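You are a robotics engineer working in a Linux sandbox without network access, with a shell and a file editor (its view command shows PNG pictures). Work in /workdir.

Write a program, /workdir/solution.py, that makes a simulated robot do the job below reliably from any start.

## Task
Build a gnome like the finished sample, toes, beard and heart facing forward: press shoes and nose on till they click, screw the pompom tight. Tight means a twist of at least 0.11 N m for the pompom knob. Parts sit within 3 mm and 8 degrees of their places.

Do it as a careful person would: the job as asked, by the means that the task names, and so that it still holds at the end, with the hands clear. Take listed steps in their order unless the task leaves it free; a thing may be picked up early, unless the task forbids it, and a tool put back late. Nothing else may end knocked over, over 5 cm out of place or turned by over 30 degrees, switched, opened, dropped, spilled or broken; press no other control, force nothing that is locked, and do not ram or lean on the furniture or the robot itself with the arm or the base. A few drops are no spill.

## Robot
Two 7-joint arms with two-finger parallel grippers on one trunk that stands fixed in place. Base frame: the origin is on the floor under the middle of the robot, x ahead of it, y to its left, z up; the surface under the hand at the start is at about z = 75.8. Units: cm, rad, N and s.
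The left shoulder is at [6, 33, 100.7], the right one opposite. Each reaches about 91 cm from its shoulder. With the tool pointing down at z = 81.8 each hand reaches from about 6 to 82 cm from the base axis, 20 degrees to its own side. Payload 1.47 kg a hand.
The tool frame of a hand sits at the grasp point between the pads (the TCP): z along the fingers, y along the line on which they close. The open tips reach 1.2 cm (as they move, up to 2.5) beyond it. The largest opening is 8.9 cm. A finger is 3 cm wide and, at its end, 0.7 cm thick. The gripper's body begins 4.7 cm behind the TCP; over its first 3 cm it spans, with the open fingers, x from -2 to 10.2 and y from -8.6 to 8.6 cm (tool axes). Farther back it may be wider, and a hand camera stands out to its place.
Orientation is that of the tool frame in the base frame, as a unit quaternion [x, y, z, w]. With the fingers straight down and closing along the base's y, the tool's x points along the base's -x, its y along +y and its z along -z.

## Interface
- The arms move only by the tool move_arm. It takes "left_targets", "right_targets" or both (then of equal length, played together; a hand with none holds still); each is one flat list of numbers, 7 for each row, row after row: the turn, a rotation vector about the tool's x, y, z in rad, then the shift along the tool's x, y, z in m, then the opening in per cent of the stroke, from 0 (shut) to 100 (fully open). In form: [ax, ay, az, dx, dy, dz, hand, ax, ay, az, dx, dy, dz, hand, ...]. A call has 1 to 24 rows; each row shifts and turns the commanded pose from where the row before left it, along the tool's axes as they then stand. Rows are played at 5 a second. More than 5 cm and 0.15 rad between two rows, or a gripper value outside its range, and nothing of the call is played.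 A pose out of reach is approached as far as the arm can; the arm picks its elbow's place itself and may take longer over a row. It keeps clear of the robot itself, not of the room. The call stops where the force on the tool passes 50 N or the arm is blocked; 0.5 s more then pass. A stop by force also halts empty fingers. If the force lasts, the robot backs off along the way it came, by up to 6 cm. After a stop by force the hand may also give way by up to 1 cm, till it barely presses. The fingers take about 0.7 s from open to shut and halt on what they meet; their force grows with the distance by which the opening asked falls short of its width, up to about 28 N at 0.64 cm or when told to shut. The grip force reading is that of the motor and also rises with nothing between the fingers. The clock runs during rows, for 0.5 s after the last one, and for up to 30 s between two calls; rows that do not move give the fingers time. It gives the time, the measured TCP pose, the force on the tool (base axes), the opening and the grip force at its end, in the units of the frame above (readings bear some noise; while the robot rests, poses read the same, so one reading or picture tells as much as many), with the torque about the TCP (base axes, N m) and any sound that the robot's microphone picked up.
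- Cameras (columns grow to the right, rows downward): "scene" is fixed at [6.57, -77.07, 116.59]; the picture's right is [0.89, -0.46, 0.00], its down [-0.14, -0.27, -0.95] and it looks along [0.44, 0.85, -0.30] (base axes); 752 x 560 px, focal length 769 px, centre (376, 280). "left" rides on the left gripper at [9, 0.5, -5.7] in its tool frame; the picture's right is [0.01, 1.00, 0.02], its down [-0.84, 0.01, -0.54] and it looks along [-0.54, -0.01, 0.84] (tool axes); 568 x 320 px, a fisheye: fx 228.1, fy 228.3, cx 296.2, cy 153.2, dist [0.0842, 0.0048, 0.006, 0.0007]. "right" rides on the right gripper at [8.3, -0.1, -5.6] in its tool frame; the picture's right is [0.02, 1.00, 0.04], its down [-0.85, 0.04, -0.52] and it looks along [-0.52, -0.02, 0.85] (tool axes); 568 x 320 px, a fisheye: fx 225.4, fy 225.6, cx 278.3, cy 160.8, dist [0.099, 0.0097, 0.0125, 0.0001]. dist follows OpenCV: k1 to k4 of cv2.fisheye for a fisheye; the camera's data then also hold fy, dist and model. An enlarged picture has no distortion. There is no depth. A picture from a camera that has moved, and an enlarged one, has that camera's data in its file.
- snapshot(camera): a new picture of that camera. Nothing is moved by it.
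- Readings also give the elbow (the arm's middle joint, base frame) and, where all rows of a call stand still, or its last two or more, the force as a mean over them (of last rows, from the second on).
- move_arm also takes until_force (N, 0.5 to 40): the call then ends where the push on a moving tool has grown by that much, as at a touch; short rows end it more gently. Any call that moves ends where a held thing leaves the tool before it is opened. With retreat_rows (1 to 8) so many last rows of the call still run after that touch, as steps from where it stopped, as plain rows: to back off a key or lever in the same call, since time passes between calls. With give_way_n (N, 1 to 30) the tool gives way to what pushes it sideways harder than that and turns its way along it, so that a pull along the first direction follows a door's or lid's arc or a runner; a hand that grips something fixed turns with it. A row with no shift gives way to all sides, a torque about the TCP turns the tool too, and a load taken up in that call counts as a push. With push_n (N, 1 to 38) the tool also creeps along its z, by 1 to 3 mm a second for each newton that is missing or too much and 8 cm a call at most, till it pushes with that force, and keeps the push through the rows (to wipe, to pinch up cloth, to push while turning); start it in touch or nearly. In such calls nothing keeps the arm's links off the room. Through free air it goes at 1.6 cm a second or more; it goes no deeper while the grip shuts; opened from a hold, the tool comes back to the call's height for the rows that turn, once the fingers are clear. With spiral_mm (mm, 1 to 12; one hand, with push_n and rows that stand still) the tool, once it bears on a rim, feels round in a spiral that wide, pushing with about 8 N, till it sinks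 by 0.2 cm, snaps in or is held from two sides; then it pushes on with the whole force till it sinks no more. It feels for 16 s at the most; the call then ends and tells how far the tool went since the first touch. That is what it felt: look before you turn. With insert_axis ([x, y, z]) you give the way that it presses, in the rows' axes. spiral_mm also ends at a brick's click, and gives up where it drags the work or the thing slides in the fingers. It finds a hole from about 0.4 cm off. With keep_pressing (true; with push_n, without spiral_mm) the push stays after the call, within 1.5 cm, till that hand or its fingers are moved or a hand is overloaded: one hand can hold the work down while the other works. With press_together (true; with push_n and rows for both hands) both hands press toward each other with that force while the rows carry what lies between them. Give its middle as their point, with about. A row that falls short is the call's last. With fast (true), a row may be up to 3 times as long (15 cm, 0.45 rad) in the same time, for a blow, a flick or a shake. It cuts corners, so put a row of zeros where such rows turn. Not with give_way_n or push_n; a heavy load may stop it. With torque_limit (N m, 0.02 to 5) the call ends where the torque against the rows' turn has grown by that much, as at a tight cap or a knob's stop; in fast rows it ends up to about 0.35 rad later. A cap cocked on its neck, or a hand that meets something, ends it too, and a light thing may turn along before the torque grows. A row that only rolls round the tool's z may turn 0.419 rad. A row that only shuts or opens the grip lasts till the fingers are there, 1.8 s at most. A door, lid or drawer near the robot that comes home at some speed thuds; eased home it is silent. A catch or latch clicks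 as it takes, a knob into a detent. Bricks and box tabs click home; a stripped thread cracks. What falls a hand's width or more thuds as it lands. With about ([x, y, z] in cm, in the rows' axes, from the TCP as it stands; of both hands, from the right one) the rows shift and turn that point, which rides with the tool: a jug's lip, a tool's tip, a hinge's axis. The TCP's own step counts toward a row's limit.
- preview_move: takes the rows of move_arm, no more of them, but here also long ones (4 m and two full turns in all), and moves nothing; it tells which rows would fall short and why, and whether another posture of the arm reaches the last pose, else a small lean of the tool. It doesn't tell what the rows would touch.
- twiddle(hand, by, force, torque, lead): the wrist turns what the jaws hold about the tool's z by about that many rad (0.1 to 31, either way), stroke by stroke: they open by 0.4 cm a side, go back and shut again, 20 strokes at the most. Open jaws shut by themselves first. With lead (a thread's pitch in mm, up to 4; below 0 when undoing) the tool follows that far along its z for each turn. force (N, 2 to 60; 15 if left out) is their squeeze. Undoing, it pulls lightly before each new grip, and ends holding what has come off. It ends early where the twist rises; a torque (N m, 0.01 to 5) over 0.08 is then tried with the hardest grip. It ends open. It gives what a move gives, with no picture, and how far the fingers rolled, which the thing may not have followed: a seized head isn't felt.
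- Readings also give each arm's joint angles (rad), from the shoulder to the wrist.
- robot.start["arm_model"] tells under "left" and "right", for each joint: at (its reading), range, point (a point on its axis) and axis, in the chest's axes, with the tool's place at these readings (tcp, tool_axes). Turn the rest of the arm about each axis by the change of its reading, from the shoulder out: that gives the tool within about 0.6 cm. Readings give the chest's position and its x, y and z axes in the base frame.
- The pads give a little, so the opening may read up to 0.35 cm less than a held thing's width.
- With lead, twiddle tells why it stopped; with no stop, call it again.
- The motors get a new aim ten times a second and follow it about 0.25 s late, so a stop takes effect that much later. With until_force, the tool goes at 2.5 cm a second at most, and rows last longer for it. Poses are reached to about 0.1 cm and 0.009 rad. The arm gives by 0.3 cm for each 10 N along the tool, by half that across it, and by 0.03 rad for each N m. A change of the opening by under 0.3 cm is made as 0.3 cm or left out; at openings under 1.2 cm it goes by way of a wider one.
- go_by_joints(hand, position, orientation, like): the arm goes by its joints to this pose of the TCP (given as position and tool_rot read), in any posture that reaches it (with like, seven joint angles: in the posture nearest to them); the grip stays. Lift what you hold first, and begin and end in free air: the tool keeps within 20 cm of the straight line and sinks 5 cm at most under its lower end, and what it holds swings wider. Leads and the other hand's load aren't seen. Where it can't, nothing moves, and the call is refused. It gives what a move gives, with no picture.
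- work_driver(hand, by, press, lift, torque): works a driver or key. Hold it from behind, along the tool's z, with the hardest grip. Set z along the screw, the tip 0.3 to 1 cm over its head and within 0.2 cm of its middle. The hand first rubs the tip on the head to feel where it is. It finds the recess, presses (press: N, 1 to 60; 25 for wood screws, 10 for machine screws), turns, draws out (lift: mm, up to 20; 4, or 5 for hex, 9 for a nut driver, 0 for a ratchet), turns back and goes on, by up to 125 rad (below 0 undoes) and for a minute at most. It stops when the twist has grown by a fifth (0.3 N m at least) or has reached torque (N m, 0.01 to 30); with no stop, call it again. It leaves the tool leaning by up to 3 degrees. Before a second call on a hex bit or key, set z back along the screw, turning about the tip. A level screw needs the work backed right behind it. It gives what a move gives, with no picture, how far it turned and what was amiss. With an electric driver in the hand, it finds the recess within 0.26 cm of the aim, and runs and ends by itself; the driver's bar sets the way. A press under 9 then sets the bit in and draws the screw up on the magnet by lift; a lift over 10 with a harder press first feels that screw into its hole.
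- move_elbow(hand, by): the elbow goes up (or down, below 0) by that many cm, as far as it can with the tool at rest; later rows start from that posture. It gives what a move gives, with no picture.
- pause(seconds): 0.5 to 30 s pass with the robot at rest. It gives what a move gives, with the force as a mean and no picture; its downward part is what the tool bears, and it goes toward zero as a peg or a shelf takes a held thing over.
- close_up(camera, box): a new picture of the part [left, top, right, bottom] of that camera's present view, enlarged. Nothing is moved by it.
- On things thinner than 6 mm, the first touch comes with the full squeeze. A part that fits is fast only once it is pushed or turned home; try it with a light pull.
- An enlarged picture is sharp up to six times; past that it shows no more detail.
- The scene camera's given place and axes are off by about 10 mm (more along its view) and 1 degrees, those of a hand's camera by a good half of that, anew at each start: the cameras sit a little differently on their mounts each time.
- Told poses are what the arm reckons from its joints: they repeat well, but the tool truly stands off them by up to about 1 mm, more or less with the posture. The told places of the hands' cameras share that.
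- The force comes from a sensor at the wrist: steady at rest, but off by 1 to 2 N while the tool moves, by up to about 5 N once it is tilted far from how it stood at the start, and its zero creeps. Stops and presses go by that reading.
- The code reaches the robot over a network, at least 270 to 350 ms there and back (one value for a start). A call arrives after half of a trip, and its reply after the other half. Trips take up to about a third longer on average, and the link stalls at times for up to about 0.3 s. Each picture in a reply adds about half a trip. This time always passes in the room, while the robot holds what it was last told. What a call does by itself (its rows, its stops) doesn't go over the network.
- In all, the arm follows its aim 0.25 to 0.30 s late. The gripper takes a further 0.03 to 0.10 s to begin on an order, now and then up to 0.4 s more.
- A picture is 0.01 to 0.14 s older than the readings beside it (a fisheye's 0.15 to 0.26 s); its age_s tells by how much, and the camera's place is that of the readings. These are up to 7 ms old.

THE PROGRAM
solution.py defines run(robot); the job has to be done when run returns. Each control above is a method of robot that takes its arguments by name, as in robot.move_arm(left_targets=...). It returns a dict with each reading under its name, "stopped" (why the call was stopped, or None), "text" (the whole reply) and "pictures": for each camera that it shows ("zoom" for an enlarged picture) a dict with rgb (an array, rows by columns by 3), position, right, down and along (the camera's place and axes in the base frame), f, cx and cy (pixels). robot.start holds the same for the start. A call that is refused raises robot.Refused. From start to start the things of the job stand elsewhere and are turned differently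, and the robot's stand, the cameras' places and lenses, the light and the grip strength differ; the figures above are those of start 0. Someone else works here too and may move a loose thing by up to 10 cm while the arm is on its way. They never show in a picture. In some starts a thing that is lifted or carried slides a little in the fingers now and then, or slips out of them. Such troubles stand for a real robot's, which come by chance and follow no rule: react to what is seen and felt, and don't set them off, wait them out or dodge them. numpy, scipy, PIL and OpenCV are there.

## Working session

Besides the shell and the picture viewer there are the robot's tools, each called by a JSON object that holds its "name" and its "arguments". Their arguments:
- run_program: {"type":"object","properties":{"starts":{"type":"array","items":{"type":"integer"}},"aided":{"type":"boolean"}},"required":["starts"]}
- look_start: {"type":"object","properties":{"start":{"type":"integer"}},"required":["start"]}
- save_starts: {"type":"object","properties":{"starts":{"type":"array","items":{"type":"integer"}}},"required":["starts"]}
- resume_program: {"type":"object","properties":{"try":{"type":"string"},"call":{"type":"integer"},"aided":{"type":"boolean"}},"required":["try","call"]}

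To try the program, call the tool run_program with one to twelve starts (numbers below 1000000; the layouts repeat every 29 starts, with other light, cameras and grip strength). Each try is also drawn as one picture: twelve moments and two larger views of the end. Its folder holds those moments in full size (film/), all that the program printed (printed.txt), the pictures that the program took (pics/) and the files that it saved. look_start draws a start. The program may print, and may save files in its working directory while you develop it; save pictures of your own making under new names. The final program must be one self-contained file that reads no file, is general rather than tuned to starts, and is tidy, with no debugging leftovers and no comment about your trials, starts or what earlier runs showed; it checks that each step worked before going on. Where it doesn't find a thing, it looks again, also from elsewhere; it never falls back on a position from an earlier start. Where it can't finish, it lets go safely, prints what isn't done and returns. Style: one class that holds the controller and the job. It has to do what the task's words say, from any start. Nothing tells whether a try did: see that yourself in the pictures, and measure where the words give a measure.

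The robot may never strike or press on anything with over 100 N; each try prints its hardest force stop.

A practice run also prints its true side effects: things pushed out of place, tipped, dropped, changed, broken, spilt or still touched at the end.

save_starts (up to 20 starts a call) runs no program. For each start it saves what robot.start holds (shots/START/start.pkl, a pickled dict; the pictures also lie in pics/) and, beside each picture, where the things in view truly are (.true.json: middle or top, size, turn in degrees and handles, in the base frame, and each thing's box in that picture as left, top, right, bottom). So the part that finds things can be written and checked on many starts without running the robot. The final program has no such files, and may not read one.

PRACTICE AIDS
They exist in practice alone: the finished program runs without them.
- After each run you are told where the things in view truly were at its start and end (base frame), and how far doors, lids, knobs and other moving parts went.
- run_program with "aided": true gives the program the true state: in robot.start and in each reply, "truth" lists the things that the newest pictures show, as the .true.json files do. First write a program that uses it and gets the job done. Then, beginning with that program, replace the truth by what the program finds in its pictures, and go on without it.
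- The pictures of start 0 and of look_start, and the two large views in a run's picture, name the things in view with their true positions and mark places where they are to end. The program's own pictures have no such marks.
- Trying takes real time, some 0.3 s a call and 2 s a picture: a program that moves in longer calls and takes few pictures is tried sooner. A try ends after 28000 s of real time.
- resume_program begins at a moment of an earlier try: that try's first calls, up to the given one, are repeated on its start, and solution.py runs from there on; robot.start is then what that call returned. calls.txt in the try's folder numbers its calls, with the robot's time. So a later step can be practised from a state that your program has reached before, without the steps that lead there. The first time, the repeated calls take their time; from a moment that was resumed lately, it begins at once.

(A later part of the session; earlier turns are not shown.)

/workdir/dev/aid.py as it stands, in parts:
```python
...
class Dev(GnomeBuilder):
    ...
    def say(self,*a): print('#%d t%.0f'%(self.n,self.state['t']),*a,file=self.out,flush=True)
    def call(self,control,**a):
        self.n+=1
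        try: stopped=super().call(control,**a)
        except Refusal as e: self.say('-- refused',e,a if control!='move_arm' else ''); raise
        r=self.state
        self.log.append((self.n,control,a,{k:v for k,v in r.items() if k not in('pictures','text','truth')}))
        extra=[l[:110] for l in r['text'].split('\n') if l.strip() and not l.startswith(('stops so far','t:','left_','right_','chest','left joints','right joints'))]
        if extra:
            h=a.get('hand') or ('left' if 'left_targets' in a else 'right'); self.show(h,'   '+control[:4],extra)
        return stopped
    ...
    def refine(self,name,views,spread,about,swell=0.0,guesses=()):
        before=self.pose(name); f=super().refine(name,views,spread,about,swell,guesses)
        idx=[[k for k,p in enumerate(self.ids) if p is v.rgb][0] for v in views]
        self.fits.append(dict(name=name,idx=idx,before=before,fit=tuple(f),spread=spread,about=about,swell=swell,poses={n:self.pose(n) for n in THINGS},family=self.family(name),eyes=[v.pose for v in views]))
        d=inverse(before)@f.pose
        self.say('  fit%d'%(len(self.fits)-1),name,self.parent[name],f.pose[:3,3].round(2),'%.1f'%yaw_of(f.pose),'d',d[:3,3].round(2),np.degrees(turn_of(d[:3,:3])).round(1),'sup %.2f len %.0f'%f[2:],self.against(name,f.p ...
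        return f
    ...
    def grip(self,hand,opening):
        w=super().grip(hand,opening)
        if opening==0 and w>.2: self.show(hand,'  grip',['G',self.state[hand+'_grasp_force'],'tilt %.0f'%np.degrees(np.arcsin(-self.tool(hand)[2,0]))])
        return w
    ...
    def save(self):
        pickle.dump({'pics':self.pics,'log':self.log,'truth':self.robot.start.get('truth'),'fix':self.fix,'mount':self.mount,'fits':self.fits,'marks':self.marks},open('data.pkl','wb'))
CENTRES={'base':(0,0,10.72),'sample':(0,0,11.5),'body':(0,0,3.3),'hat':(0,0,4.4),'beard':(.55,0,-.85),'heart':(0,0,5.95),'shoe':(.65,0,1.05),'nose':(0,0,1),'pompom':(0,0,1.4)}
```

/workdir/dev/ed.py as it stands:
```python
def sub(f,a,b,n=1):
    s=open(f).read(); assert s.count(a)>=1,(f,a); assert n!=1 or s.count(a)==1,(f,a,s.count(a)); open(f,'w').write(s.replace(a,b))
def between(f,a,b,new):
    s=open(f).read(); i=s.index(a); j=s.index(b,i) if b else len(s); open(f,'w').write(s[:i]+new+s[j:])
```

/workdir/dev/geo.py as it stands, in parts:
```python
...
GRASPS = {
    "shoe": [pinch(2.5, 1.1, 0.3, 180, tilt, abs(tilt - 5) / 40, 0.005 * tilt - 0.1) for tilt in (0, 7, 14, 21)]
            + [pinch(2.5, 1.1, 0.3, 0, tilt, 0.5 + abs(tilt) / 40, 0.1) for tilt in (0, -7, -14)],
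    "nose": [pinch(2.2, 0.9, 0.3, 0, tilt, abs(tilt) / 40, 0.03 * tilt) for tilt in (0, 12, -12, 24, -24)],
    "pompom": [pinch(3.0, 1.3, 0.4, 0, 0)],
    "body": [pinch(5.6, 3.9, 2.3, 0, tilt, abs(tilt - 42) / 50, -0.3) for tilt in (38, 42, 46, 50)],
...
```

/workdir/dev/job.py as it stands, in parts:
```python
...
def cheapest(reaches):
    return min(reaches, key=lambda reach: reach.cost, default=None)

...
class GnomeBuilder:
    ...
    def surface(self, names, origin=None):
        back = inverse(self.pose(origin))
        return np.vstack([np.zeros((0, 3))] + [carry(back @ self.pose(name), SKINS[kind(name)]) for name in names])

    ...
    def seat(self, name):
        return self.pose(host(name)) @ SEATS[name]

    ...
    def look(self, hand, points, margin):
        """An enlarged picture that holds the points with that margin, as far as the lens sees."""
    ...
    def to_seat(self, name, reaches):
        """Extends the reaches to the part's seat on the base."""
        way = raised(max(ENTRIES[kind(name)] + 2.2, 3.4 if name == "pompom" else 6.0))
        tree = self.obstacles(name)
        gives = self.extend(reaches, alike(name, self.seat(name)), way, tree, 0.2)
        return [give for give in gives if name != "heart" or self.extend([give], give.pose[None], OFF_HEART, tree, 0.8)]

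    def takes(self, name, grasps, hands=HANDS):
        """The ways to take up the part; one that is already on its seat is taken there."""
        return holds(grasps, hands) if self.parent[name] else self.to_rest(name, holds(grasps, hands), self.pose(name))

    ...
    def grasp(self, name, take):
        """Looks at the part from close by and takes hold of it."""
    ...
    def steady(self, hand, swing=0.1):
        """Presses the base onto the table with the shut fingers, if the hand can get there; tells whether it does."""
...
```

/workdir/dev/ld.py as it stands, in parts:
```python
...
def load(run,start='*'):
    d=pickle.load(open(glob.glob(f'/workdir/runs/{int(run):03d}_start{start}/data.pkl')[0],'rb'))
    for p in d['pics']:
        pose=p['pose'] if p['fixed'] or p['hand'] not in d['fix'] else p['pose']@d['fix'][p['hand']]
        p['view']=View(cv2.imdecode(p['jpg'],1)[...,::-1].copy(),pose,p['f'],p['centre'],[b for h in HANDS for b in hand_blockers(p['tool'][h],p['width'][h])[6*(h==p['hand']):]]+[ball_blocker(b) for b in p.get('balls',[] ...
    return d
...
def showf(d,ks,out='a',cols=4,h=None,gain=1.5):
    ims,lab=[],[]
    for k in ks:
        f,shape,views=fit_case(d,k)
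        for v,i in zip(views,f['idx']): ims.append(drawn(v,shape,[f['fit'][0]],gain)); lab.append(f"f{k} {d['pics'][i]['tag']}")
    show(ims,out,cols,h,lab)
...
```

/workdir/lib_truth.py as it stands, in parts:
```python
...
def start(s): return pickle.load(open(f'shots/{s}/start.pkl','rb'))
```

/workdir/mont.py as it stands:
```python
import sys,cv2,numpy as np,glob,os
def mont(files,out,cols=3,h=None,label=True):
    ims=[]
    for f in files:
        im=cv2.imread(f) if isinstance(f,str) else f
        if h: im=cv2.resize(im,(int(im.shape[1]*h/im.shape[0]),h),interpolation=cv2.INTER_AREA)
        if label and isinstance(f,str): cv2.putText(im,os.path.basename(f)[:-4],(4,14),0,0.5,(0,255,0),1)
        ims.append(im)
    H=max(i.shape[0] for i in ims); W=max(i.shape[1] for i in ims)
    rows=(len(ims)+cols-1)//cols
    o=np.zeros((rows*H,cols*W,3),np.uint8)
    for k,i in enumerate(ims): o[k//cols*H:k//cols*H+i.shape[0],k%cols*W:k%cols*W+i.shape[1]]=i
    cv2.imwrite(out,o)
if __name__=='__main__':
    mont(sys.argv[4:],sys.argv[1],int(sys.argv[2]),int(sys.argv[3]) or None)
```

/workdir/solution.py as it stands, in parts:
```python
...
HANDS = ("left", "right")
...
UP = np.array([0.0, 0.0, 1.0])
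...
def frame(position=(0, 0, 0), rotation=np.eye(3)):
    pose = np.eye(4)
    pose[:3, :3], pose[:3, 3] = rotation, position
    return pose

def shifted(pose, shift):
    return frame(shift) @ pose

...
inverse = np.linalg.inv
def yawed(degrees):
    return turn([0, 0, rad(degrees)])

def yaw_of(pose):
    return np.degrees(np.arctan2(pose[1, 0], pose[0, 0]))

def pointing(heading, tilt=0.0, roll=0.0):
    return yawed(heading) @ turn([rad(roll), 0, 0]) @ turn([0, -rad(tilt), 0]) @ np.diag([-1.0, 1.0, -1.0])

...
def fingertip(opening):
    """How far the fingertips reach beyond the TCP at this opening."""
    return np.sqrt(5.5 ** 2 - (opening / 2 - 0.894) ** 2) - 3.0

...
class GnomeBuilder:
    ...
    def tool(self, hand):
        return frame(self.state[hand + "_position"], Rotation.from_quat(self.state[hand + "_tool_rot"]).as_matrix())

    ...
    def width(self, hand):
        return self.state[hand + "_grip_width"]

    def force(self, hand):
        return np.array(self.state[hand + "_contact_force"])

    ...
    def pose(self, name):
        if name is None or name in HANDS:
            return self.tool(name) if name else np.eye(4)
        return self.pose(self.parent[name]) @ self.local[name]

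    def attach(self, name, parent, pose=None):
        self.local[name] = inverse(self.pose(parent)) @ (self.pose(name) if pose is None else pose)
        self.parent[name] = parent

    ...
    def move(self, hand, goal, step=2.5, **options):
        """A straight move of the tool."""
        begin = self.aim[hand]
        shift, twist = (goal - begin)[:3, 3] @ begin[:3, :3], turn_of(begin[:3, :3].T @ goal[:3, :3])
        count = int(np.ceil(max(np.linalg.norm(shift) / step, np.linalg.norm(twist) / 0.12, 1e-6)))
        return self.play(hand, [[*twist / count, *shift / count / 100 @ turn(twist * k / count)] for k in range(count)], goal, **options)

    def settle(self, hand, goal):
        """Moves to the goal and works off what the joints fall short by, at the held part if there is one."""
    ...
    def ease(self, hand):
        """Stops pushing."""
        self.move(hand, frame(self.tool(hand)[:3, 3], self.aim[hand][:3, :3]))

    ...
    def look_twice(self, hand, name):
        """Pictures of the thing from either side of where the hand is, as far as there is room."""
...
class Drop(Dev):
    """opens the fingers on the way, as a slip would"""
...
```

View /workdir/runs/019_start311/film.png

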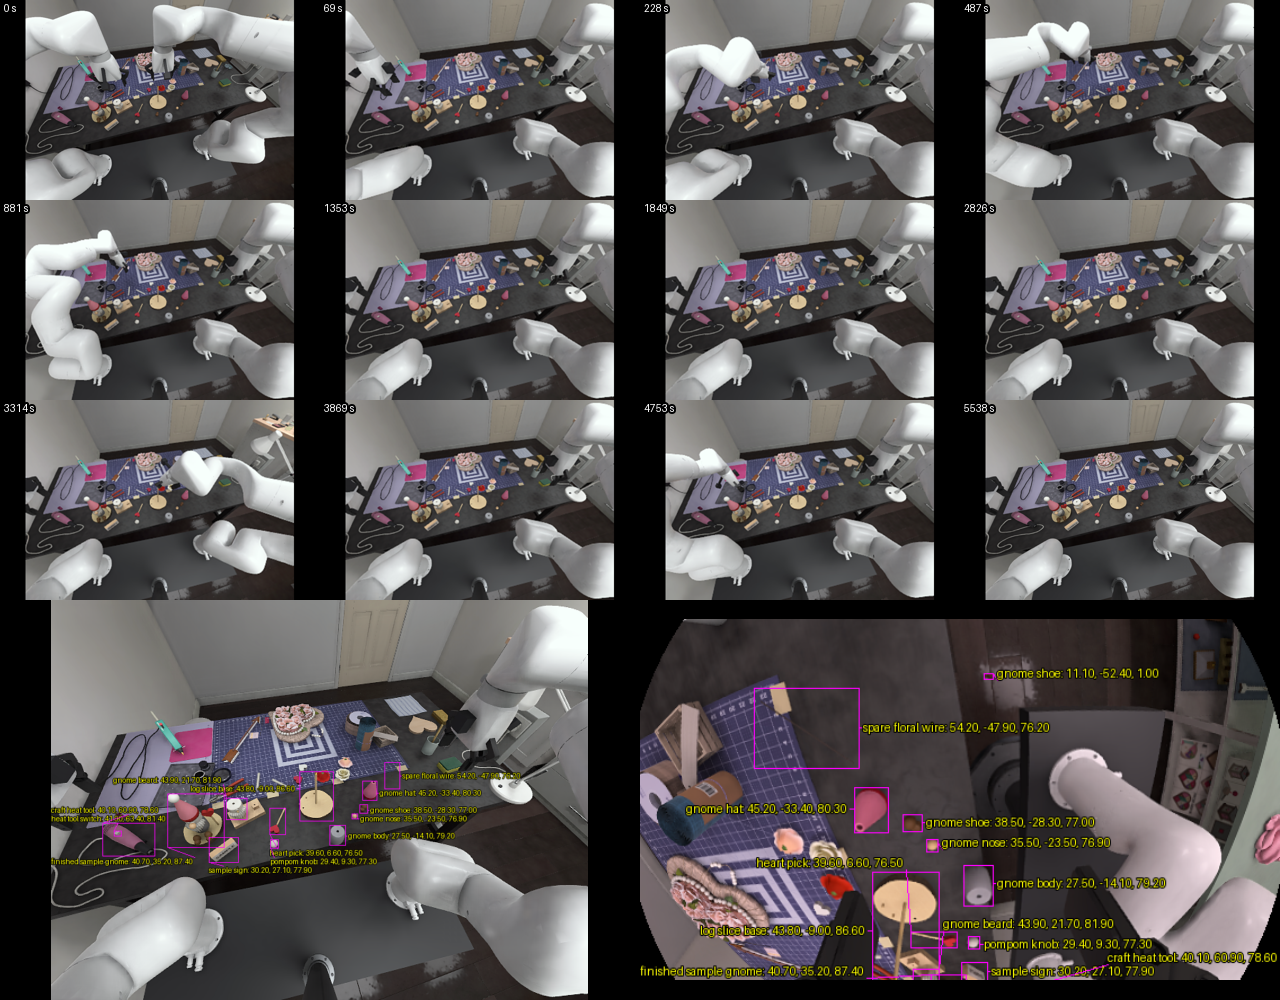

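```bash
cd /workdir/dev; rm ../runs/019_start311/data.pkl; sed -i "s/'stops so far','t:'/'stops so far','head pan','t:'/" aid.py; cat > /tmp/a.py <<'E'
import glob,re
for f in sorted(glob.glob('/workdir/runs/01[37]_start*/log.txt')):
    o=f[15:17]+f[23:26]+':'; cur=None; L=open(f).read().split('\n')
    for l in L:
        w=l.split()
        if len(w)<4: continue
        if w[2]=='==': cur=w[3]; nf=0; o+=' |' if cur[:4]=='shoe' else ''
        if cur and cur[:4]=='shoe':
            if w[2]=='grip': o+=' G%s t%s'%(w[-3][:2],w[-1])
            if w[2]=='feed':
                p=[x for x in w[3:] if ':' in x]
                if int(p[-1].split(':')[1])>5: o+=' %s%s'%('' if w[-2]=='h' else 'T',p[-1])
            if 'snap' in l: o+='*'
            if w[2][:3]=='fit' and w[3]==cur and w[4]=='base':
                m=re.findall(r'\[([^\]]*)\]',l); o+=' y%s'%m[2].split()[-1]
    print(o)
E
python /tmp/a.py; grep -n "def press" -A22 old/job_r17.py
```

```text
13292: | G27 t-0 1.83:6 | G27 t21 | G27 t15 0.32:6 0.30:14 T0.47:41* y2.2 | G27 t21 0.38:15* T0.59:18 y2.9
13294: | G28 t14 0.37:15* T0.64:29 y0.6 | G28 t21 0.22:16* T0.44:19 y1.2
13295: | G27 t21* 0.34:13 y-0.4 | G28 t21* 0.31:13 y-0.5
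13296: | G24 t-7* 0.36:15 y0.4 | G24 t21 0.59:17* T0.58:21 y-1.7
13297: | G27 t-7* 0.21:9 y-0.9 | G28 t21* 0.33:11 y0.7
13298: | G27 t21* 0.37:15 y0.2 | G28 t14* 0.42:14 y-0.5
13299: | G28 t21* 0.32:12 y0.3 | G27 t21* 0.36:8 y0.6
13300: | G27 t-12 1.70:6 | G27 t21 | G27 t21 | G27 t21 | G27 t21
13301: | G26 t21 0.29:15* T0.60:20 y-2.1 | G26 t7 0.32:14* T0.52:17 y-2.2
13302: | G27 t14 1.92:6 | | G27 t14 0.33:13* T0.67:10 y-0.6 | G28 t21 0.26:14* T0.72:14 y-0.2
17303: | G24 t21* 0.30:16 y-0.4 | G25 t-28 1.78:8 | G24 t21 0.25:16* T0.41:15 y-0.7
17304: | G27 t21* 0.37:14 y-0.1 | G27 t21 0.46:23* T0.53:17 y-13.5 | y-0.2 G28 t21 0.11:21 y-13.4 | y-0.2 G27 t21 0.21:22 y-13.4 | y-0.3 | y-0.1 | y0.2 | y-0.1 |
17305: | G23 t21 0.37:16* T0.70:20 y-1.9 | G22 t7 0.30:13* T0.62:25 y-1.3
17306: | G27 t12 1.87:7 | G27 t21 0.44:18* T0.59:18 y2.8 | G28 t21* 0.31:13 y0.2
17307: | G28 t14 0.31:18* T0.61:19 y-1.2 | | G27 t21* 0.22:12 y-0.5
17308: | G23 t21 1.80:8 | G22 t21 0.47:17 T0.46:40 y-0. | y0.2 G22 t21 0.27:17* T0.66:32 y2.6 | G22 t21* 0.46:14 y1.1
17309: | G28 t21 0.42:19* T0.68:18 y-1.8 | G28 t-7* 0.57:15 y0.4
17310: | G26 t-7 0.49:14* T0.62:18 y-0.4 | G27 t14* 0.47:13 y-0.8
740:    def press(self, name, give):
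741-        """Presses the part onto its peg till it clicks: in the grip, and then harder with the shut fingertips."""
742-        hand, axis, clicks = give.hand, self.seat(name)[:3, 2], self.clicks
743-        borne = BORNE * self.state[OTHER[hand] + "_grasp_force"] if name == "nose" else 38
744-        self.square(name)
745-        self.feed(hand, shifted(self.aim[hand], -(self.height(name) + 1.1) * axis), min(borne - 3, 18))
746-        self.release(name, host(name), give.way)
747-        if self.clicks == clicks and name not in self.clicked:
748-            self.grip(hand, 0)
749-            touching = frame(carry(self.seat(name), (0, 0, 1.0)), self.aim[hand][:3, :3]) @ frame((0, 0, -1.15 - fingertip(0)))
750-            self.settle(hand, shifted(touching, 0.5 * axis))
751-            self.feed(hand, shifted(self.aim[hand], -(1 + borne / 9) * axis), borne)
752-            self.withdraw(hand)
753-        if self.clicks > clicks:
754-            self.clicked.add(name)
755-
756-    def squeeze(self):
757-        """Presses the nose home between the jaws, with the beard back on its stand."""
758-        take, clicks = cheapest(self.takes("beard", SQUEEZING_GRASPS)), self.clicks
759-        if not take:
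760-            raise Trouble("no hand gets round the beard and the nose")
761-        self.grasp("beard", take)
762-        if self.clicks > clicks:
```

```bash
cd /workdir/dev; cat > /tmp/a.py <<'E'
exec(open('ld.py').read())
d=pickle.load(open('../runs/019_start312/data.pkl','rb')); d['pics']=d['pics'][:110]; pickle.dump(d,open('../runs/019_start312/data.pkl','wb'))
d=load(19,312)
for n,c,arg,r in d['log']:
    if 115<=n<=126 or 134<=n<=146: print(n,np.array(r['right_position']),r['right_contact_force'],r['right_ft_torque'],r['right_grip_width'],(Rotation.from_quat(r['right_tool_rot']).apply(arg['right_targets'][3:6])*100).round(2))
showf(d,[4,7,9,20],cols=4,h=330)
E
python /tmp/a.py
```

```text
115 [57.24 -1.34 81.95] [-0.4, 0.2, 0.2] [-0.04, -0.06, 0.01] 2.48 [-0.   -0.   -0.19]
117 [57.25 -1.33 81.98] [-0.5, 0.5, -0.1] [-0.09, -0.09, 0.0] 2.48 [ 0.  0. -0.]
118 [57.26 -1.32 81.9 ] [-0.6, 0.2, 1.3] [-0.09, -0.05, 0.0] 2.48 [ 0.   -0.   -0.18]
119 [57.28 -1.3  81.9 ] [-1.1, -0.2, 3.7] [-0.07, -0.09, 0.01] 2.48 [-0.   -0.   -0.18]
120 [57.3  -1.29 81.89] [-3.3, -0.7, 7.3] [-0.09, -0.01, -0.01] 2.48 [-0.01 -0.01 -0.18]
121 [57.3  -1.29 81.89] [-2.5, -1.6, 9.7] [-0.12, -0.02, -0.01] 2.48 [-0.04 -0.02 -0.18]
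122 [57.3  -1.29 81.88] [-4.1, -1.3, 12.2] [-0.18, -0.03, -0.02] 2.48 [-0.03 -0.03 -0.18]
123 [57.3  -1.3  81.87] [-3.6, -1.5, 14.6] [-0.15, -0.04, -0.02] 2.48 [-0.05 -0.03 -0.18]
124 [57.31 -1.3  81.85] [-4.5, -1.8, 15.9] [-0.18, -0.07, -0.01] 2.48 [-0.04 -0.03 -0.18]
125 [57.28 -1.31 81.88] [-0.3, 0.0, 1.1] [-0.07, -0.04, 0.0] 2.48 [0.18 0.19 1.15]
126 [57.28 -1.31 81.87] [-0.5, 0.4, -0.1] [-0.09, -0.08, 0.0] 3.28 [0. 0. 0.]
134 [58.55 -1.77 84.17] [-0.4, 0.0, 0.3] [-0.02, -0.05, 0.02] 1.27 [ 0.3  -0.12 -0.92]
135 [58.52 -1.75 83.98] [-0.4, 0.3, 0.4] [-0.06, -0.03, 0.01] 1.27 [-0.   -0.   -0.19]
136 [58.51 -1.73 83.78] [-0.2, 0.0, -0.3] [-0.02, -0.04, 0.02] 1.27 [-0.    0.   -0.19]
137 [58.54 -1.72 83.6 ] [-0.3, 0.2, 0.4] [-0.05, -0.03, 0.01] 1.27 [ 0.   -0.   -0.19]
138 [58.57 -1.69 83.58] [-0.9, -0.3, 2.8] [-0.05, -0.03, 0.01] 1.27 [ 0.    0.   -0.19]
139 [58.6  -1.69 83.53] [-2.1, -1.3, 5.7] [-0.11, 0.03, 0.02] 1.33 [-0.01 -0.   -0.19]
140 [58.62 -1.7  83.51] [-1.7, -1.3, 7.1] [-0.11, 0.05, 0.02] 1.33 [-0.02 -0.02 -0.19]
141 [58.65 -1.71 83.48] [-2.6, -2.0, 9.7] [-0.13, 0.08, 0.04] 1.36 [-0.02 -0.02 -0.19]
142 [58.68 -1.72 83.46] [-2.6, -2.1, 12.1] [-0.16, 0.09, 0.04] 1.4 [-0.03 -0.03 -0.19]
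143 [58.67 -1.73 83.46] [-1.7, -1.7, 13.2] [-0.16, 0.1, 0.03] 1.4 [-0.03 -0.03 -0.19]
144 [58.71 -1.76 83.42] [-1.9, -2.5, 15.4] [-0.16, 0.14, 0.04] 1.44 [-0.02 -0.02 -0.19]
145 [58.67 -1.8  83.34] [-2.3, -3.3, 17.4] [-0.2, 0.14, 0.04] 1.44 [-0.02 -0.04 -0.19]
146 [57.26 -1.3  87.85] [-0.5, 0.2, 0.1] [-0.04, -0.08, 0.01] 1.27 [-0.21  0.12  1.16]
```

View /workdir/pics/a.png

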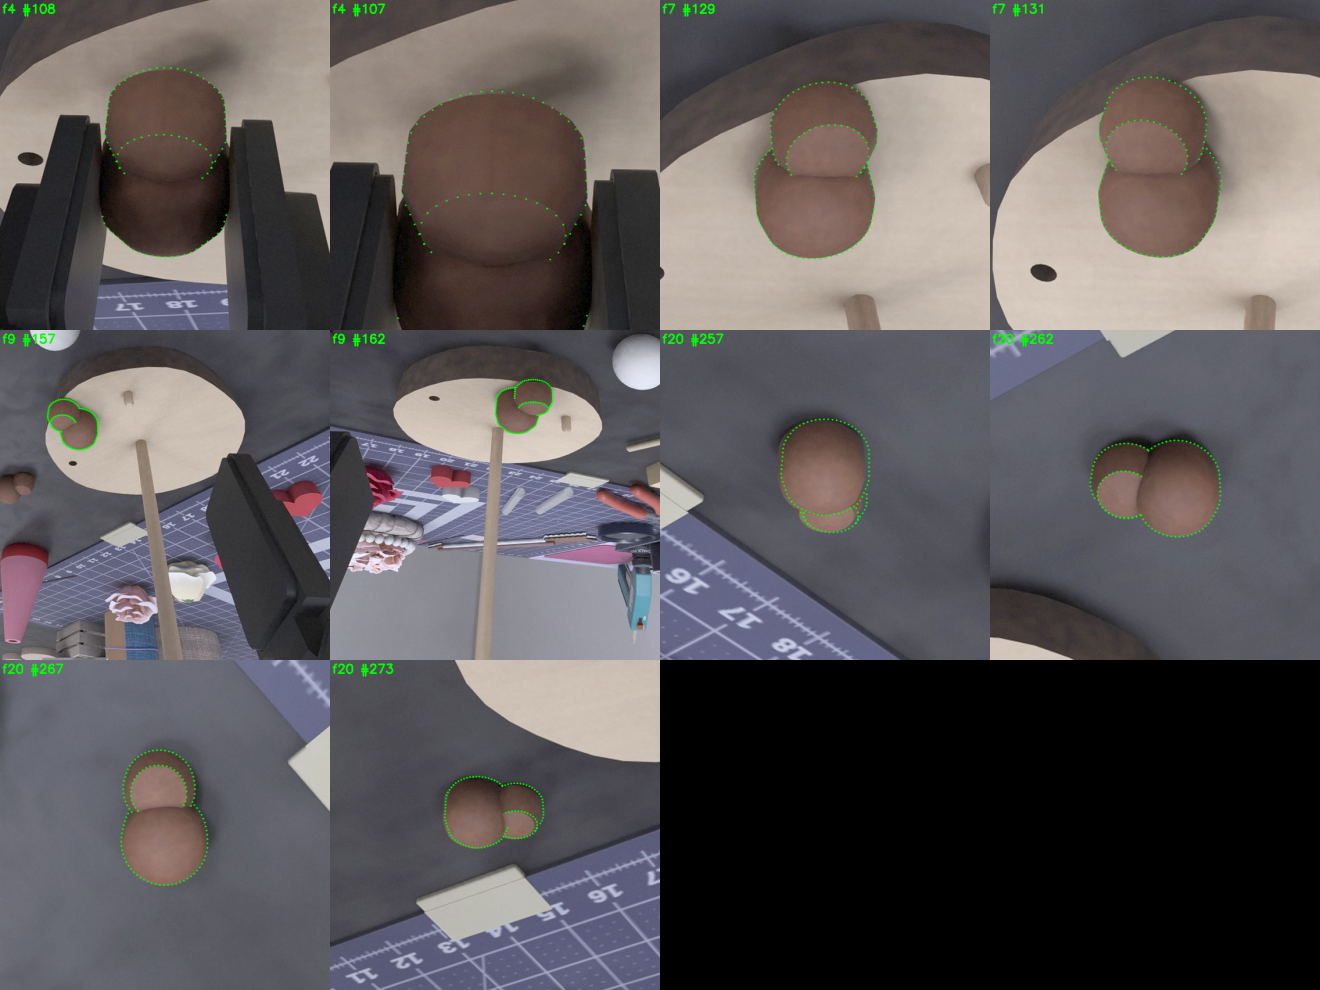

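```bash
cd /workdir/dev; cat > mkres.py <<'E'
# mkres.py RUN START MARK script.py : solution.py that revives the builder at that mark (resume at the printed call); script defines go(c)
import sys,pickle,glob,base64,numpy as np
run,s,k=map(int,sys.argv[1:4]); d=pickle.load(open(f'/workdir/runs/{run:03d}_start{s}/data.pkl','rb')); n,blob=d['marks'][k]
st=pickle.load(open(f'/workdir/shots/{s%29}/start.pkl','rb'))
lens=d.get('lens') or {h:{k:v for k,v in st['pictures'][h].items() if k!='rgb'} for h in ('left','right')}
src=''.join(open(f'/workdir/dev/{f}.py').read() for f in 'core vis geo det job aid drops drop'.split())
src+='\nimport base64\nSAVED=pickle.loads(base64.b64decode(%r))\n'%base64.b64encode(pickle.dumps((pickle.loads(blob),lens,d['truth'])))+open(sys.argv[4]).read()+'''
def run(robot):
    state,lens,truth=SAVED
    robot.start['pictures']={h:dict(l,rgb=np.zeros((320,568,3),np.uint8)) for h,l in lens.items()}; robot.start['truth']=truth
    c=Drop(robot); c.__dict__.update(state); c.n=%d; c.drops={}
    try: go(c)
    except SystemError as e: print(e)
    finally: c.say('end'); c.save()
'''%n
open('/workdir/solution.py','w').write(src); print('resume at',n,[m[0] for m in d['marks']])
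E
sed -i "s/'marks':self.marks}/'marks':self.marks,'lens':{h:{k:v for k,v in l.items() if k!='rgb'} for h,l in self.lens.items()}}/" aid.py
cat > x2.py <<'E'
def go(c):
    h='right'; c.aim={k:c.tool(k) for k in HANDS}; c.exit=dict(c.aim); c.opening[h]=c.width(h); top=c.aim[h]
    c.attach('shoe1','base',frame((57.72,-1.51,78.9),yawed(158.9)))
    def feed(limit,gain):
        begin,zero=c.aim[h],c.force(h); aside=np.zeros(3)
        for k in range(1,20):
            c.move(h,shifted(begin,-0.3*k*UP+aside),rest=0); f=c.force(h)-zero
            if f[2]>limit or c.clicks: break
            aside+=gain*f*[1,1,0]
        return f
    def meas():
        c.attach('shoe1','base',c.refine('shoe1',c.look_twice(h,'shoe1'),[.003,.003,.08,.2,.2,.05,.01],c.pose('shoe1')).pose); return c.pose('shoe1')
    p=meas(); heading=yaw_of(top)+180
    for tilt,opening,edge,gain in ((14,1.3,1.4,.015),(14,1.3,1.4,.04),(14,0,1.4,.04),(14,0,.6,.04),(5,0,1.1,.04),(5,1.3,1.1,.04),(21,0,1.4,.04)):
        o='t%d o%.1f e%.1f g%.3f:'%(tilt,opening,edge,gain); R=pointing(heading,tilt)
        for off in ((0,0),(.15,.15),(.15,-.15),(-.15,.15),(-.15,-.15)):
            c.grip(h,opening)
            c.settle(h,frame(p[:3,3]+2.5*UP,R)@inverse(frame((edge+off[0],off[1],fingertip(opening)))))
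            f=feed(9.5,gain); c.ease(h); c.move(h,shifted(c.aim[h],UP),rest=0); c.opening[h]=3.3; c.move(h,top)
            q=meas(); D=inverse(p)@q; p=q; o+=' | %.1f %.2f %.1f'%(yaw_of(D),np.hypot(*D[:2,3]),np.hypot(*f[:2]))
            if c.clicks: print(o,'snap'); return
        print(o,'yaw %.0f'%yaw_of(p))
E
python mkres.py 19 312 0 x2.py; sed -n 131,134p ../runs/019_start312/calls.txt | cut -c1-100
```

```text
resume at 81 [81, 165, 276, 361]
131 231.8 s close_up
132 233.2 s move_arm
133 234.6 s move_arm
134 237.0 s move_arm
```

{"name": "resume_program", "arguments": {"try": "019_start312", "call": 132, "aided": true}}

```text
start 312: the program ran to its end; ended at 964 s after 592 calls; force stops 0; side effects: none; picture: runs/020_start312/film.png
truly, at the start (base frame, cm): log slice base middle [62.7, -1.2, 87.3], turned -111.0 degrees; gnome body middle [46.9, -31.6, 79.9], turned 35.0 degrees; gnome beard middle [67.4, 25.8, 82.6], turned -95.0 degrees; gnome hat middle [65.4, -28.7, 81.0], turned 146.0 degrees; heart pick middle [60.4, 14.1, 77.2], turned -119.0 degrees; gnome shoe middle [57.9, -14.2, 77.7], turned 144.0 degrees; gnome shoe middle [56.2, -28.9, 77.7], turned 154.0 degrees; gnome nose middle [57.4, 31.2, 77.6], turned -6.0 degrees; pompom knob middle [52.8, 3.9, 78.0], turned 4.0 degrees; drying stand middle [67.3, 23.3, 80.7], turned -95.0 degrees; sample sign middle [58.8, 42.2, 78.6], turned -87.0 degrees; finished sample gnome middle [71.2, 41.6, 88.1], turned -85.0 degrees
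truly, at the end (base frame, cm): log slice base middle [62.9, -0.9, 87.3], turned -109.0 degrees; gnome body middle [46.9, -31.6, 79.9], turned 35.0 degrees; gnome beard middle [67.4, 25.8, 82.6], turned -95.0 degrees; gnome hat middle [65.4, -28.7, 81.0], turned 146.0 degrees; heart pick middle [60.4, 14.1, 77.2], turned -119.0 degrees; gnome shoe middle [57.9, -14.2, 77.7], turned 144.0 degrees; gnome shoe middle [57.7, -0.8, 80.0], turned -140.0 degrees; gnome nose middle [57.4, 31.2, 77.6], turned -6.0 degrees; pompom knob middle [52.8, 3.9, 78.0], turned 4.0 degrees; small wooden heart middle [80.4, -1.8, 77.5], turned 71.0 degrees; loose rose head middle [82.4, -9.8, 78.8], turned -36.0 degrees; drying stand middle [67.3, 23.3, 80.7], turned -95.0 degrees; small wooden heart middle [86.7, 0.8, 77.5], turned 85.0 degrees; hot glue stick middle [84.5, 12.3, 77.5], turned 92.0 degrees; hot glue stick middle [87.3, 7.9, 77.5], turned 97.0 degrees; loose rose head middle [82.9, -19.9, 78.8], turned -115.0 degrees
truly, parts that move: heat tool switch slides from 0 (shut) to 13 (open) mm: -0 at the start, -0 to -0 on the way, -0 at the end
t14 o1.3 e1.4 g0.015: | 1.2 0.03 3.8 | -0.3 0.07 1.2 | 6.9 0.07 3.6 | -2.5 0.05 3.5 | 0.7 0.07 4.6 yaw 165
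t14 o1.3 e1.4 g0.040: | 1.5 0.07 4.1 | 1.0 0.02 1.3 | -0.2 0.02 2.7 | -5.7 0.01 1.8 | -4.1 0.04 2.7 yaw 157
t14 o0.0 e1.4 g0.040: | -0.5 0.04 3.6 | -0.2 0.03 2.5 | -0.2 0.01 2.8 | 0.2 0.03 3.0 | -0.1 0.03 2.8 yaw 156
t14 o0.0 e0.6 g0.040: | 0.3 0.05 3.3 | -0.2 0.05 3.2 | -0.2 0.01 2.3 | 0.1 0.04 3.5 | -0.2 0.03 2.1 yaw 156
t5 o0.0 e1.1 g0.040: | -2.2 0.03 3.1 | -0.0 0.06 2.8 | -3.8 0.08 3.0 | -0.8 0.04 3.1 | -3.3 0.04 1.6 yaw 146
t5 o1.3 e1.1 g0.040: | -4.2 0.10 2.3 | -2.2 0.04 1.7 | -2.0 0.06 3.0 | -0.6 0.06 1.3 | -3.3 0.13 3.3 yaw 134
t21 o0.0 e1.4 g0.040: | -1.0 0.03 2.0 | -0.2 0.07 3.0 | 0.4 0.06 3.5 | -1.0 0.02 3.5 | -1.2 0.04 2.4 yaw 131
```

```bash
cd /workdir/dev; python - <<'E'
from ed import *
between('x2.py',"    for tilt,opening,edge,gain in","        o='t","    for tilt,opening,edge,gain in ((21,0,1.6,.03),(21,0,1.3,.03),(21,0,.4,.03),(17,0,1.4,.03),(14,0,1.4,0),(10,0,1.4,.03),(7,0,1.4,.03),(7,0,1.6,.03),(3,0,1.5,.03)):\n")
sub('x2.py',"((0,0),(.15,.15)","((0,0),(0,.3),(0,-.3),(.15,.15)")
sub('x2.py',"' | %.1f %.2f %.1f'%(yaw_of(D),np.hypot(*D[:2,3]),np.hypot(*f[:2]))","' %.1f'%yaw_of(D)")
E
python mkres.py 19 312 0 x2.py
```

```text
resume at 81 [81, 165, 276, 361]
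```

{"name": "resume_program", "arguments": {"try": "019_start312", "call": 132, "aided": true}}

```text
start 312: the program ran to its end; ended at 624 s after 315 calls; force stops 0; side effects: none; picture: runs/021_start312/film.png
truly, at the start (base frame, cm): log slice base middle [62.7, -1.2, 87.3], turned -111.0 degrees; gnome body middle [46.9, -31.6, 79.9], turned 35.0 degrees; gnome beard middle [67.4, 25.8, 82.6], turned -95.0 degrees; gnome hat middle [65.4, -28.7, 81.0], turned 146.0 degrees; heart pick middle [60.4, 14.1, 77.2], turned -119.0 degrees; gnome shoe middle [57.9, -14.2, 77.7], turned 144.0 degrees; gnome shoe middle [56.2, -28.9, 77.7], turned 154.0 degrees; gnome nose middle [57.4, 31.2, 77.6], turned -6.0 degrees; pompom knob middle [52.8, 3.9, 78.0], turned 4.0 degrees; drying stand middle [67.3, 23.3, 80.7], turned -95.0 degrees; sample sign middle [58.8, 42.2, 78.6], turned -87.0 degrees; finished sample gnome middle [71.2, 41.6, 88.1], turned -85.0 degrees
truly, at the end (base frame, cm): log slice base middle [62.7, -1.2, 87.3], turned -111.0 degrees; gnome body middle [46.9, -31.6, 79.9], turned 35.0 degrees; gnome beard middle [67.4, 25.8, 82.6], turned -95.0 degrees; gnome hat middle [65.4, -28.7, 81.0], turned 146.0 degrees; heart pick middle [60.4, 14.1, 77.2], turned -119.0 degrees; gnome shoe middle [57.9, -14.2, 77.7], turned 144.0 degrees; gnome shoe middle [57.3, -1.0, 79.9], turned -119.0 degrees; gnome nose middle [57.4, 31.2, 77.6], turned -6.0 degrees; pompom knob middle [52.8, 3.9, 78.0], turned 4.0 degrees; small wooden heart middle [80.4, -1.8, 77.5], turned 71.0 degrees; loose rose head middle [82.4, -9.8, 78.8], turned -36.0 degrees; drying stand middle [67.3, 23.3, 80.7], turned -95.0 degrees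; small wooden heart middle [86.7, 0.8, 77.5], turned 85.0 degrees; hot glue stick middle [84.5, 12.3, 77.5], turned 92.0 degrees; loose rose head middle [82.9, -19.9, 78.8], turned -115.0 degrees; hot glue stick middle [87.3, 7.9, 77.5], turned 97.0 degrees
t21 o0.0 e1.6 g0.030: -0.3 0.0 -0.1 0.0 0.4 -1.1 -0.1 yaw 158
t21 o0.0 e1.3 g0.030: -0.1 -0.5 -0.2 -0.1 -0.0 -1.8 -0.5 yaw 154
t21 o0.0 e0.4 g0.030: -2.3 -0.4 -0.1 0.8 0.1 -1.9 snap
```

```bash
cd /workdir/dev; cat > x3.py <<'E'
def go(c):
    h='right'; c.aim={k:c.tool(k) for k in HANDS}; c.opening[h]=0
    c.move(h,shifted(c.aim[h],5*UP)); c.exit=dict(c.aim)
    c.attach('shoe1','base',c.seat('shoe1')@frame(rotation=yawed(-8)))
    give=cheapest(c.to_seat('shoe1',c.takes('shoe1',GRASPS['shoe'],[h]))); c.grasp('shoe1',give)
    print('steady',c.steady('left'))
    def tr():
        c.look(h,c.surface(['shoe1']),3); return [(t['centre'],t['yaw']) for t in c.truth if 'size' in t and t['name'] in('gnome shoe','log slice base') and t['centre'][2]>79]
    print(tr()); p=c.pose('shoe1'); a=c.aim[h]
    for deg in (2,4,7,10,14,18,10):
        c.move(h,p@frame(rotation=yawed(deg))@inverse(p)@a,rest=0); print(deg,c.state[h+'_ft_torque'],c.width(h),tr())
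    c.grip(h,3.3); c.grip(h,0)
    for k in range(7):
        c.move(h,shifted(c.aim[h],.3*UP),rest=0); print(c.tool(h)[2,3],c.force(h),c.width(h),c.state.get('heard'))
    print(tr())
E
python mkres.py 19 312 0 x3.py; tail -n 2 ../runs/021_start312/calls.txt
```

```text
resume at 81 [81, 165, 276, 361]
446 622.3 s close_up
447 623.7 s move_arm
```

{"name": "resume_program", "arguments": {"try": "021_start312", "call": 315, "aided": true}}

```text
start 312: the program ran to its end; ended at 519 s after 49 calls; force stops 0; side effects: gnome base is still touched; gnome shoe is still touched; picture: runs/022_start312/film.png
truly, at the start (base frame, cm): log slice base middle [62.7, -1.2, 87.3], turned -111.0 degrees; gnome body middle [46.9, -31.6, 79.9], turned 35.0 degrees; gnome beard middle [67.4, 25.8, 82.6], turned -95.0 degrees; gnome hat middle [65.4, -28.7, 81.0], turned 146.0 degrees; heart pick middle [60.4, 14.1, 77.2], turned -119.0 degrees; gnome shoe middle [57.9, -14.2, 77.7], turned 144.0 degrees; gnome shoe middle [56.2, -28.9, 77.7], turned 154.0 degrees; gnome nose middle [57.4, 31.2, 77.6], turned -6.0 degrees; pompom knob middle [52.8, 3.9, 78.0], turned 4.0 degrees; drying stand middle [67.3, 23.3, 80.7], turned -95.0 degrees; sample sign middle [58.8, 42.2, 78.6], turned -87.0 degrees; finished sample gnome middle [71.2, 41.6, 88.1], turned -85.0 degrees
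truly, at the end (base frame, cm): log slice base middle [62.7, -1.2, 87.3], turned -111.0 degrees; gnome body middle [46.9, -31.6, 79.9], turned 35.0 degrees; gnome beard middle [67.4, 25.8, 82.6], turned -95.0 degrees; gnome hat middle [65.4, -28.7, 81.0], turned 146.0 degrees; heart pick middle [60.4, 14.1, 77.2], turned -119.0 degrees; gnome shoe middle [57.9, -14.2, 77.7], turned 144.0 degrees; gnome shoe middle [57.3, -1.3, 82.0], turned -104.0 degrees; gnome nose middle [57.4, 31.2, 77.6], turned -6.0 degrees; pompom knob middle [52.8, 3.9, 78.0], turned 4.0 degrees; small wooden heart middle [80.4, -1.8, 77.5], turned 71.0 degrees; loose rose head middle [82.4, -9.8, 78.8], turned -36.0 degrees; small wooden heart middle [86.7, 0.8, 77.5], turned 85.0 degrees; hot glue stick middle [84.5, 12.3, 77.5], turned 92.0 degrees; hot glue stick middle [87.3, 7.9, 77.5], turned 97.0 degrees; drying stand middle [67.3, 23.3, 80.7], turned -95.0 degrees; pliers middle [81.8, 23.2, 77.7], turned 56.0 degrees
steady True
[([62.7, -1.2, 87.3], -111.0), ([57.2, -1.1, 80.0], -114.0)]
2 [-0.08, -0.07, -0.02] 2.44 [([62.7, -1.2, 87.3], -111.0), ([57.2, -1.1, 80.1], -112.0)]
4 [-0.05, -0.1, 0.01] 2.44 [([62.7, -1.2, 87.3], -111.0), ([57.2, -1.1, 80.1], -110.0)]
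7 [-0.06, -0.06, 0.0] 2.44 [([62.7, -1.2, 87.3], -111.0), ([57.1, -1.2, 80.1], -107.0)]
10 [-0.06, -0.08, 0.0] 2.44 [([62.7, -1.2, 87.3], -111.0), ([57.1, -1.2, 80.0], -104.0)]
14 [-0.08, -0.07, -0.01] 2.44 [([62.7, -1.2, 87.3], -111.0), ([57.1, -1.3, 80.0], -100.0)]
18 [-0.1, -0.02, -0.01] 2.44 [([62.7, -1.2, 87.3], -111.0), ([57.1, -1.3, 80.1], -96.0)]
10 [-0.05, -0.1, 0.0] 2.44 [([62.7, -1.2, 87.3], -111.0), ([57.1, -1.2, 80.1], -104.0)]
82.18 [-1.2  2.2 -0.6] 2.44 None
82.56 [ 0.1  1.2 -0.4] 2.44 None
82.83 [-0.3  0.2 -0.1] 2.44 None
83.19 [-0.4  0.5 -0.1] 2.44 None
83.47 [-0.2  0.2 -0.4] 2.44 None
83.79 [-0.2  0.3 -0.2] 2.44 None
84.12 [-0.4  0.5 -0.2] 2.44 None
[([62.7, -1.2, 87.3], -111.0), ([57.3, -1.3, 82.0], -104.0)]
```

{"name": "resume_program", "arguments": {"try": "021_start312", "call": 447, "aided": true}}

```text
start 312: the program ran to its end; ended at 684 s after 50 calls; force stops 0; side effects: gnome base is still touched; gnome shoe is still touched; picture: runs/023_start312/film.png
truly, at the start (base frame, cm): log slice base middle [62.7, -1.2, 87.3], turned -111.0 degrees; gnome body middle [46.9, -31.6, 79.9], turned 35.0 degrees; gnome beard middle [67.4, 25.8, 82.6], turned -95.0 degrees; gnome hat middle [65.4, -28.7, 81.0], turned 146.0 degrees; heart pick middle [60.4, 14.1, 77.2], turned -119.0 degrees; gnome shoe middle [57.9, -14.2, 77.7], turned 144.0 degrees; gnome shoe middle [56.2, -28.9, 77.7], turned 154.0 degrees; gnome nose middle [57.4, 31.2, 77.6], turned -6.0 degrees; pompom knob middle [52.8, 3.9, 78.0], turned 4.0 degrees; drying stand middle [67.3, 23.3, 80.7], turned -95.0 degrees; sample sign middle [58.8, 42.2, 78.6], turned -87.0 degrees; finished sample gnome middle [71.2, 41.6, 88.1], turned -85.0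 degrees
truly, at the end (base frame, cm): log slice base middle [64.2, -0.8, 88.3], turned -108.0 degrees; gnome body middle [46.9, -31.6, 79.9], turned 35.0 degrees; gnome beard middle [67.4, 25.8, 82.6], turned -95.0 degrees; gnome hat middle [65.4, -28.7, 81.0], turned 146.0 degrees; heart pick middle [60.4, 14.1, 77.2], turned -119.0 degrees; gnome shoe middle [57.9, -14.2, 77.7], turned 144.0 degrees; gnome shoe middle [57.8, -1.3, 81.6], turned -117.0 degrees; gnome nose middle [57.4, 31.2, 77.6], turned -6.0 degrees; pompom knob middle [52.8, 3.9, 78.0], turned 4.0 degrees; small wooden heart middle [80.4, -1.8, 77.5], turned 71.0 degrees; small wooden heart middle [86.7, 0.8, 77.5], turned 85.0 degrees; loose rose head middle [82.4, -9.8, 78.8], turned -36.0 degrees; hot glue stick middle [84.5, 12.3, 77.5], turned 92.0 degrees; hot glue stick middle [87.3, 7.9, 77.5], turned 97.0 degrees; drying stand middle [67.3, 23.3, 80.7], turned -95.0 degrees; pliers middle [81.8, 23.2, 77.7], turned 56.0 degrees
steady True
[([62.6, -1.3, 87.3], -111.0), ([57.2, -1.2, 79.9], -119.0)]
2 [-0.08, 0.03, -0.09] 2.44 [([62.6, -1.3, 87.3], -111.0), ([57.2, -1.2, 79.9], -119.0)]
4 [-0.03, -0.06, -0.11] 2.44 [([62.6, -1.3, 87.3], -111.0), ([57.2, -1.2, 79.9], -119.0)]
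7 [-0.04, 0.02, -0.14] 2.44 [([62.7, -1.3, 87.3], -111.0), ([57.2, -1.2, 79.9], -119.0)]
10 [-0.1, -0.04, -0.45] 2.44 [([62.7, -1.3, 87.3], -110.0), ([57.3, -1.3, 79.9], -118.0)]
14 [-0.07, -0.17, -0.58] 2.52 [([62.7, -1.4, 87.3], -110.0), ([57.3, -1.4, 79.9], -117.0)]
18 [-0.19, -0.21, -0.59] 2.6 [([62.7, -1.4, 87.3], -109.0), ([57.3, -1.4, 79.9], -117.0)]
10 [-0.01, -0.04, -0.14] 2.44 [([62.7, -1.4, 87.3], -110.0), ([57.3, -1.4, 79.9], -118.0)]
82.01 [ 0.6 -2.4 -3.5] 2.44 None
82.31 [ 1.7 -1.7 -4.6] 2.44 None
82.6 [ 4.  -0.3 -5.6] 2.44 None
82.91 [ 6.4  0.6 -6.6] 2.44 None
83.22 [ 8.6  1.5 -7.4] 2.44 None
83.48 [ 8.6  1.8 -8.1] 2.44 None
83.79 [ 9.   2.  -7.8] 2.41 None
[([64.2, -0.8, 88.3], -109.0), ([57.8, -1.3, 81.6], -117.0)]
```

```bash
cd /workdir/dev; cat > /tmp/a.py <<'E'
exec(open('ld.py').read())
for f in sorted(glob.glob('/workdir/runs/01[137]_start*/data.pkl')):
    d=pickle.load(open(f,'rb')); L=d['log']
    for i,(n,c,a,r) in enumerate(L):
        h=a.get('hand') or ('left' if 'left_targets' in a else 'right')
        for g in HANDS:
            if i and L[i-1][3][g+'_grip_width']>.4 and r[g+'_grip_width']<.25 and L[i-1][3][g+'_grasp_force']>15 or g==h and 'held thing left' in str(r['stopped']):
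                j=i-1
                while L[j-1][3][g+'_grasp_force']>15: j-=1
                print(f[15:17],f[23:26],n,c[:4],g[0],'w',L[i-1][3][g+'_grip_width'],'grasp at',np.array(L[j][3][g+'_position']).round(),'prev',np.array(L[i-1][3][g+'_position']).round(),'now',np.array(r[g+'_position']).round(),'goal',np.round(a.get('position',0)),'dt %.0f-%.0f'%(L[i-1][3]['t']-L[j][3]['t'],r['t']-L[j][3]['t']),r.get('heard'),str(r['stopped'])[:30])
E
python /tmp/a.py
```

```text
11 0/d 93 go_b r w 2.28 grasp at [31. 25. 79.] prev [48. -0. 98.] now [ 49. -21. 105.] goal [ 47. -27. 107.] dt 4-6 thud stopped (right hand): the held
11 1/d 154 go_b r w 2.27 grasp at [ 40. -26.  79.] prev [ 40. -26.  85.] now [ 48. -10.  87.] goal [49. -8. 87.] dt 3-5 None stopped (right hand): the held
13 292 671 move l w 0.59 grasp at [44. -1. 78.] prev [44. -1. 78.] now [44. -1. 85.] goal 0 dt 0-3 thud stopped in row 6 (left hand): 
13 294 481 move r w 0.6 grasp at [38.  8. 79.] prev [38.  8. 79.] now [38.  8. 86.] goal 0 dt 0-3 thud stopped in row 6 (right hand):
13 296 494 move r w 0.6 grasp at [47. -6. 79.] prev [47. -6. 79.] now [47. -6. 86.] goal 0 dt 0-3 thud stopped in row 6 (right hand):
13 297 664 move r w 4.15 grasp at [ 57. -23.  83.] prev [ 57. -23.  83.] now [ 57. -23.  90.] goal 0 dt 0-2 None stopped in row 6 (right hand):
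13 302 865 go_b l w 0.59 grasp at [ 55. -29.  78.] prev [ 55. -29.  85.] now [ 55. -29.  85.] goal [ 55. -29. 113.] dt 3-4 thud stopped (left hand): the held 
17 307 319 go_b r w 5.52 grasp at [ 45. -33.  81.] prev [ 45. -33.  88.] now [ 47. -33.  96.] goal [ 46. -33.  96.] dt 4-7 thud stopped (right hand): the held
17 308 839 go_b r w 2.93 grasp at [ 29. -38.  78.] prev [ 39. -25.  97.] now [ 40.  -8. 102.] goal [ 39.  -8. 102.] dt 7-9 thud stopped (right hand): the held
17 310 634 move r w 3.2 grasp at [38. -5. 88.] prev [38. -5. 88.] now [38. -5. 89.] goal 0 dt 0-2 None stopped in row 1 (right hand):
```

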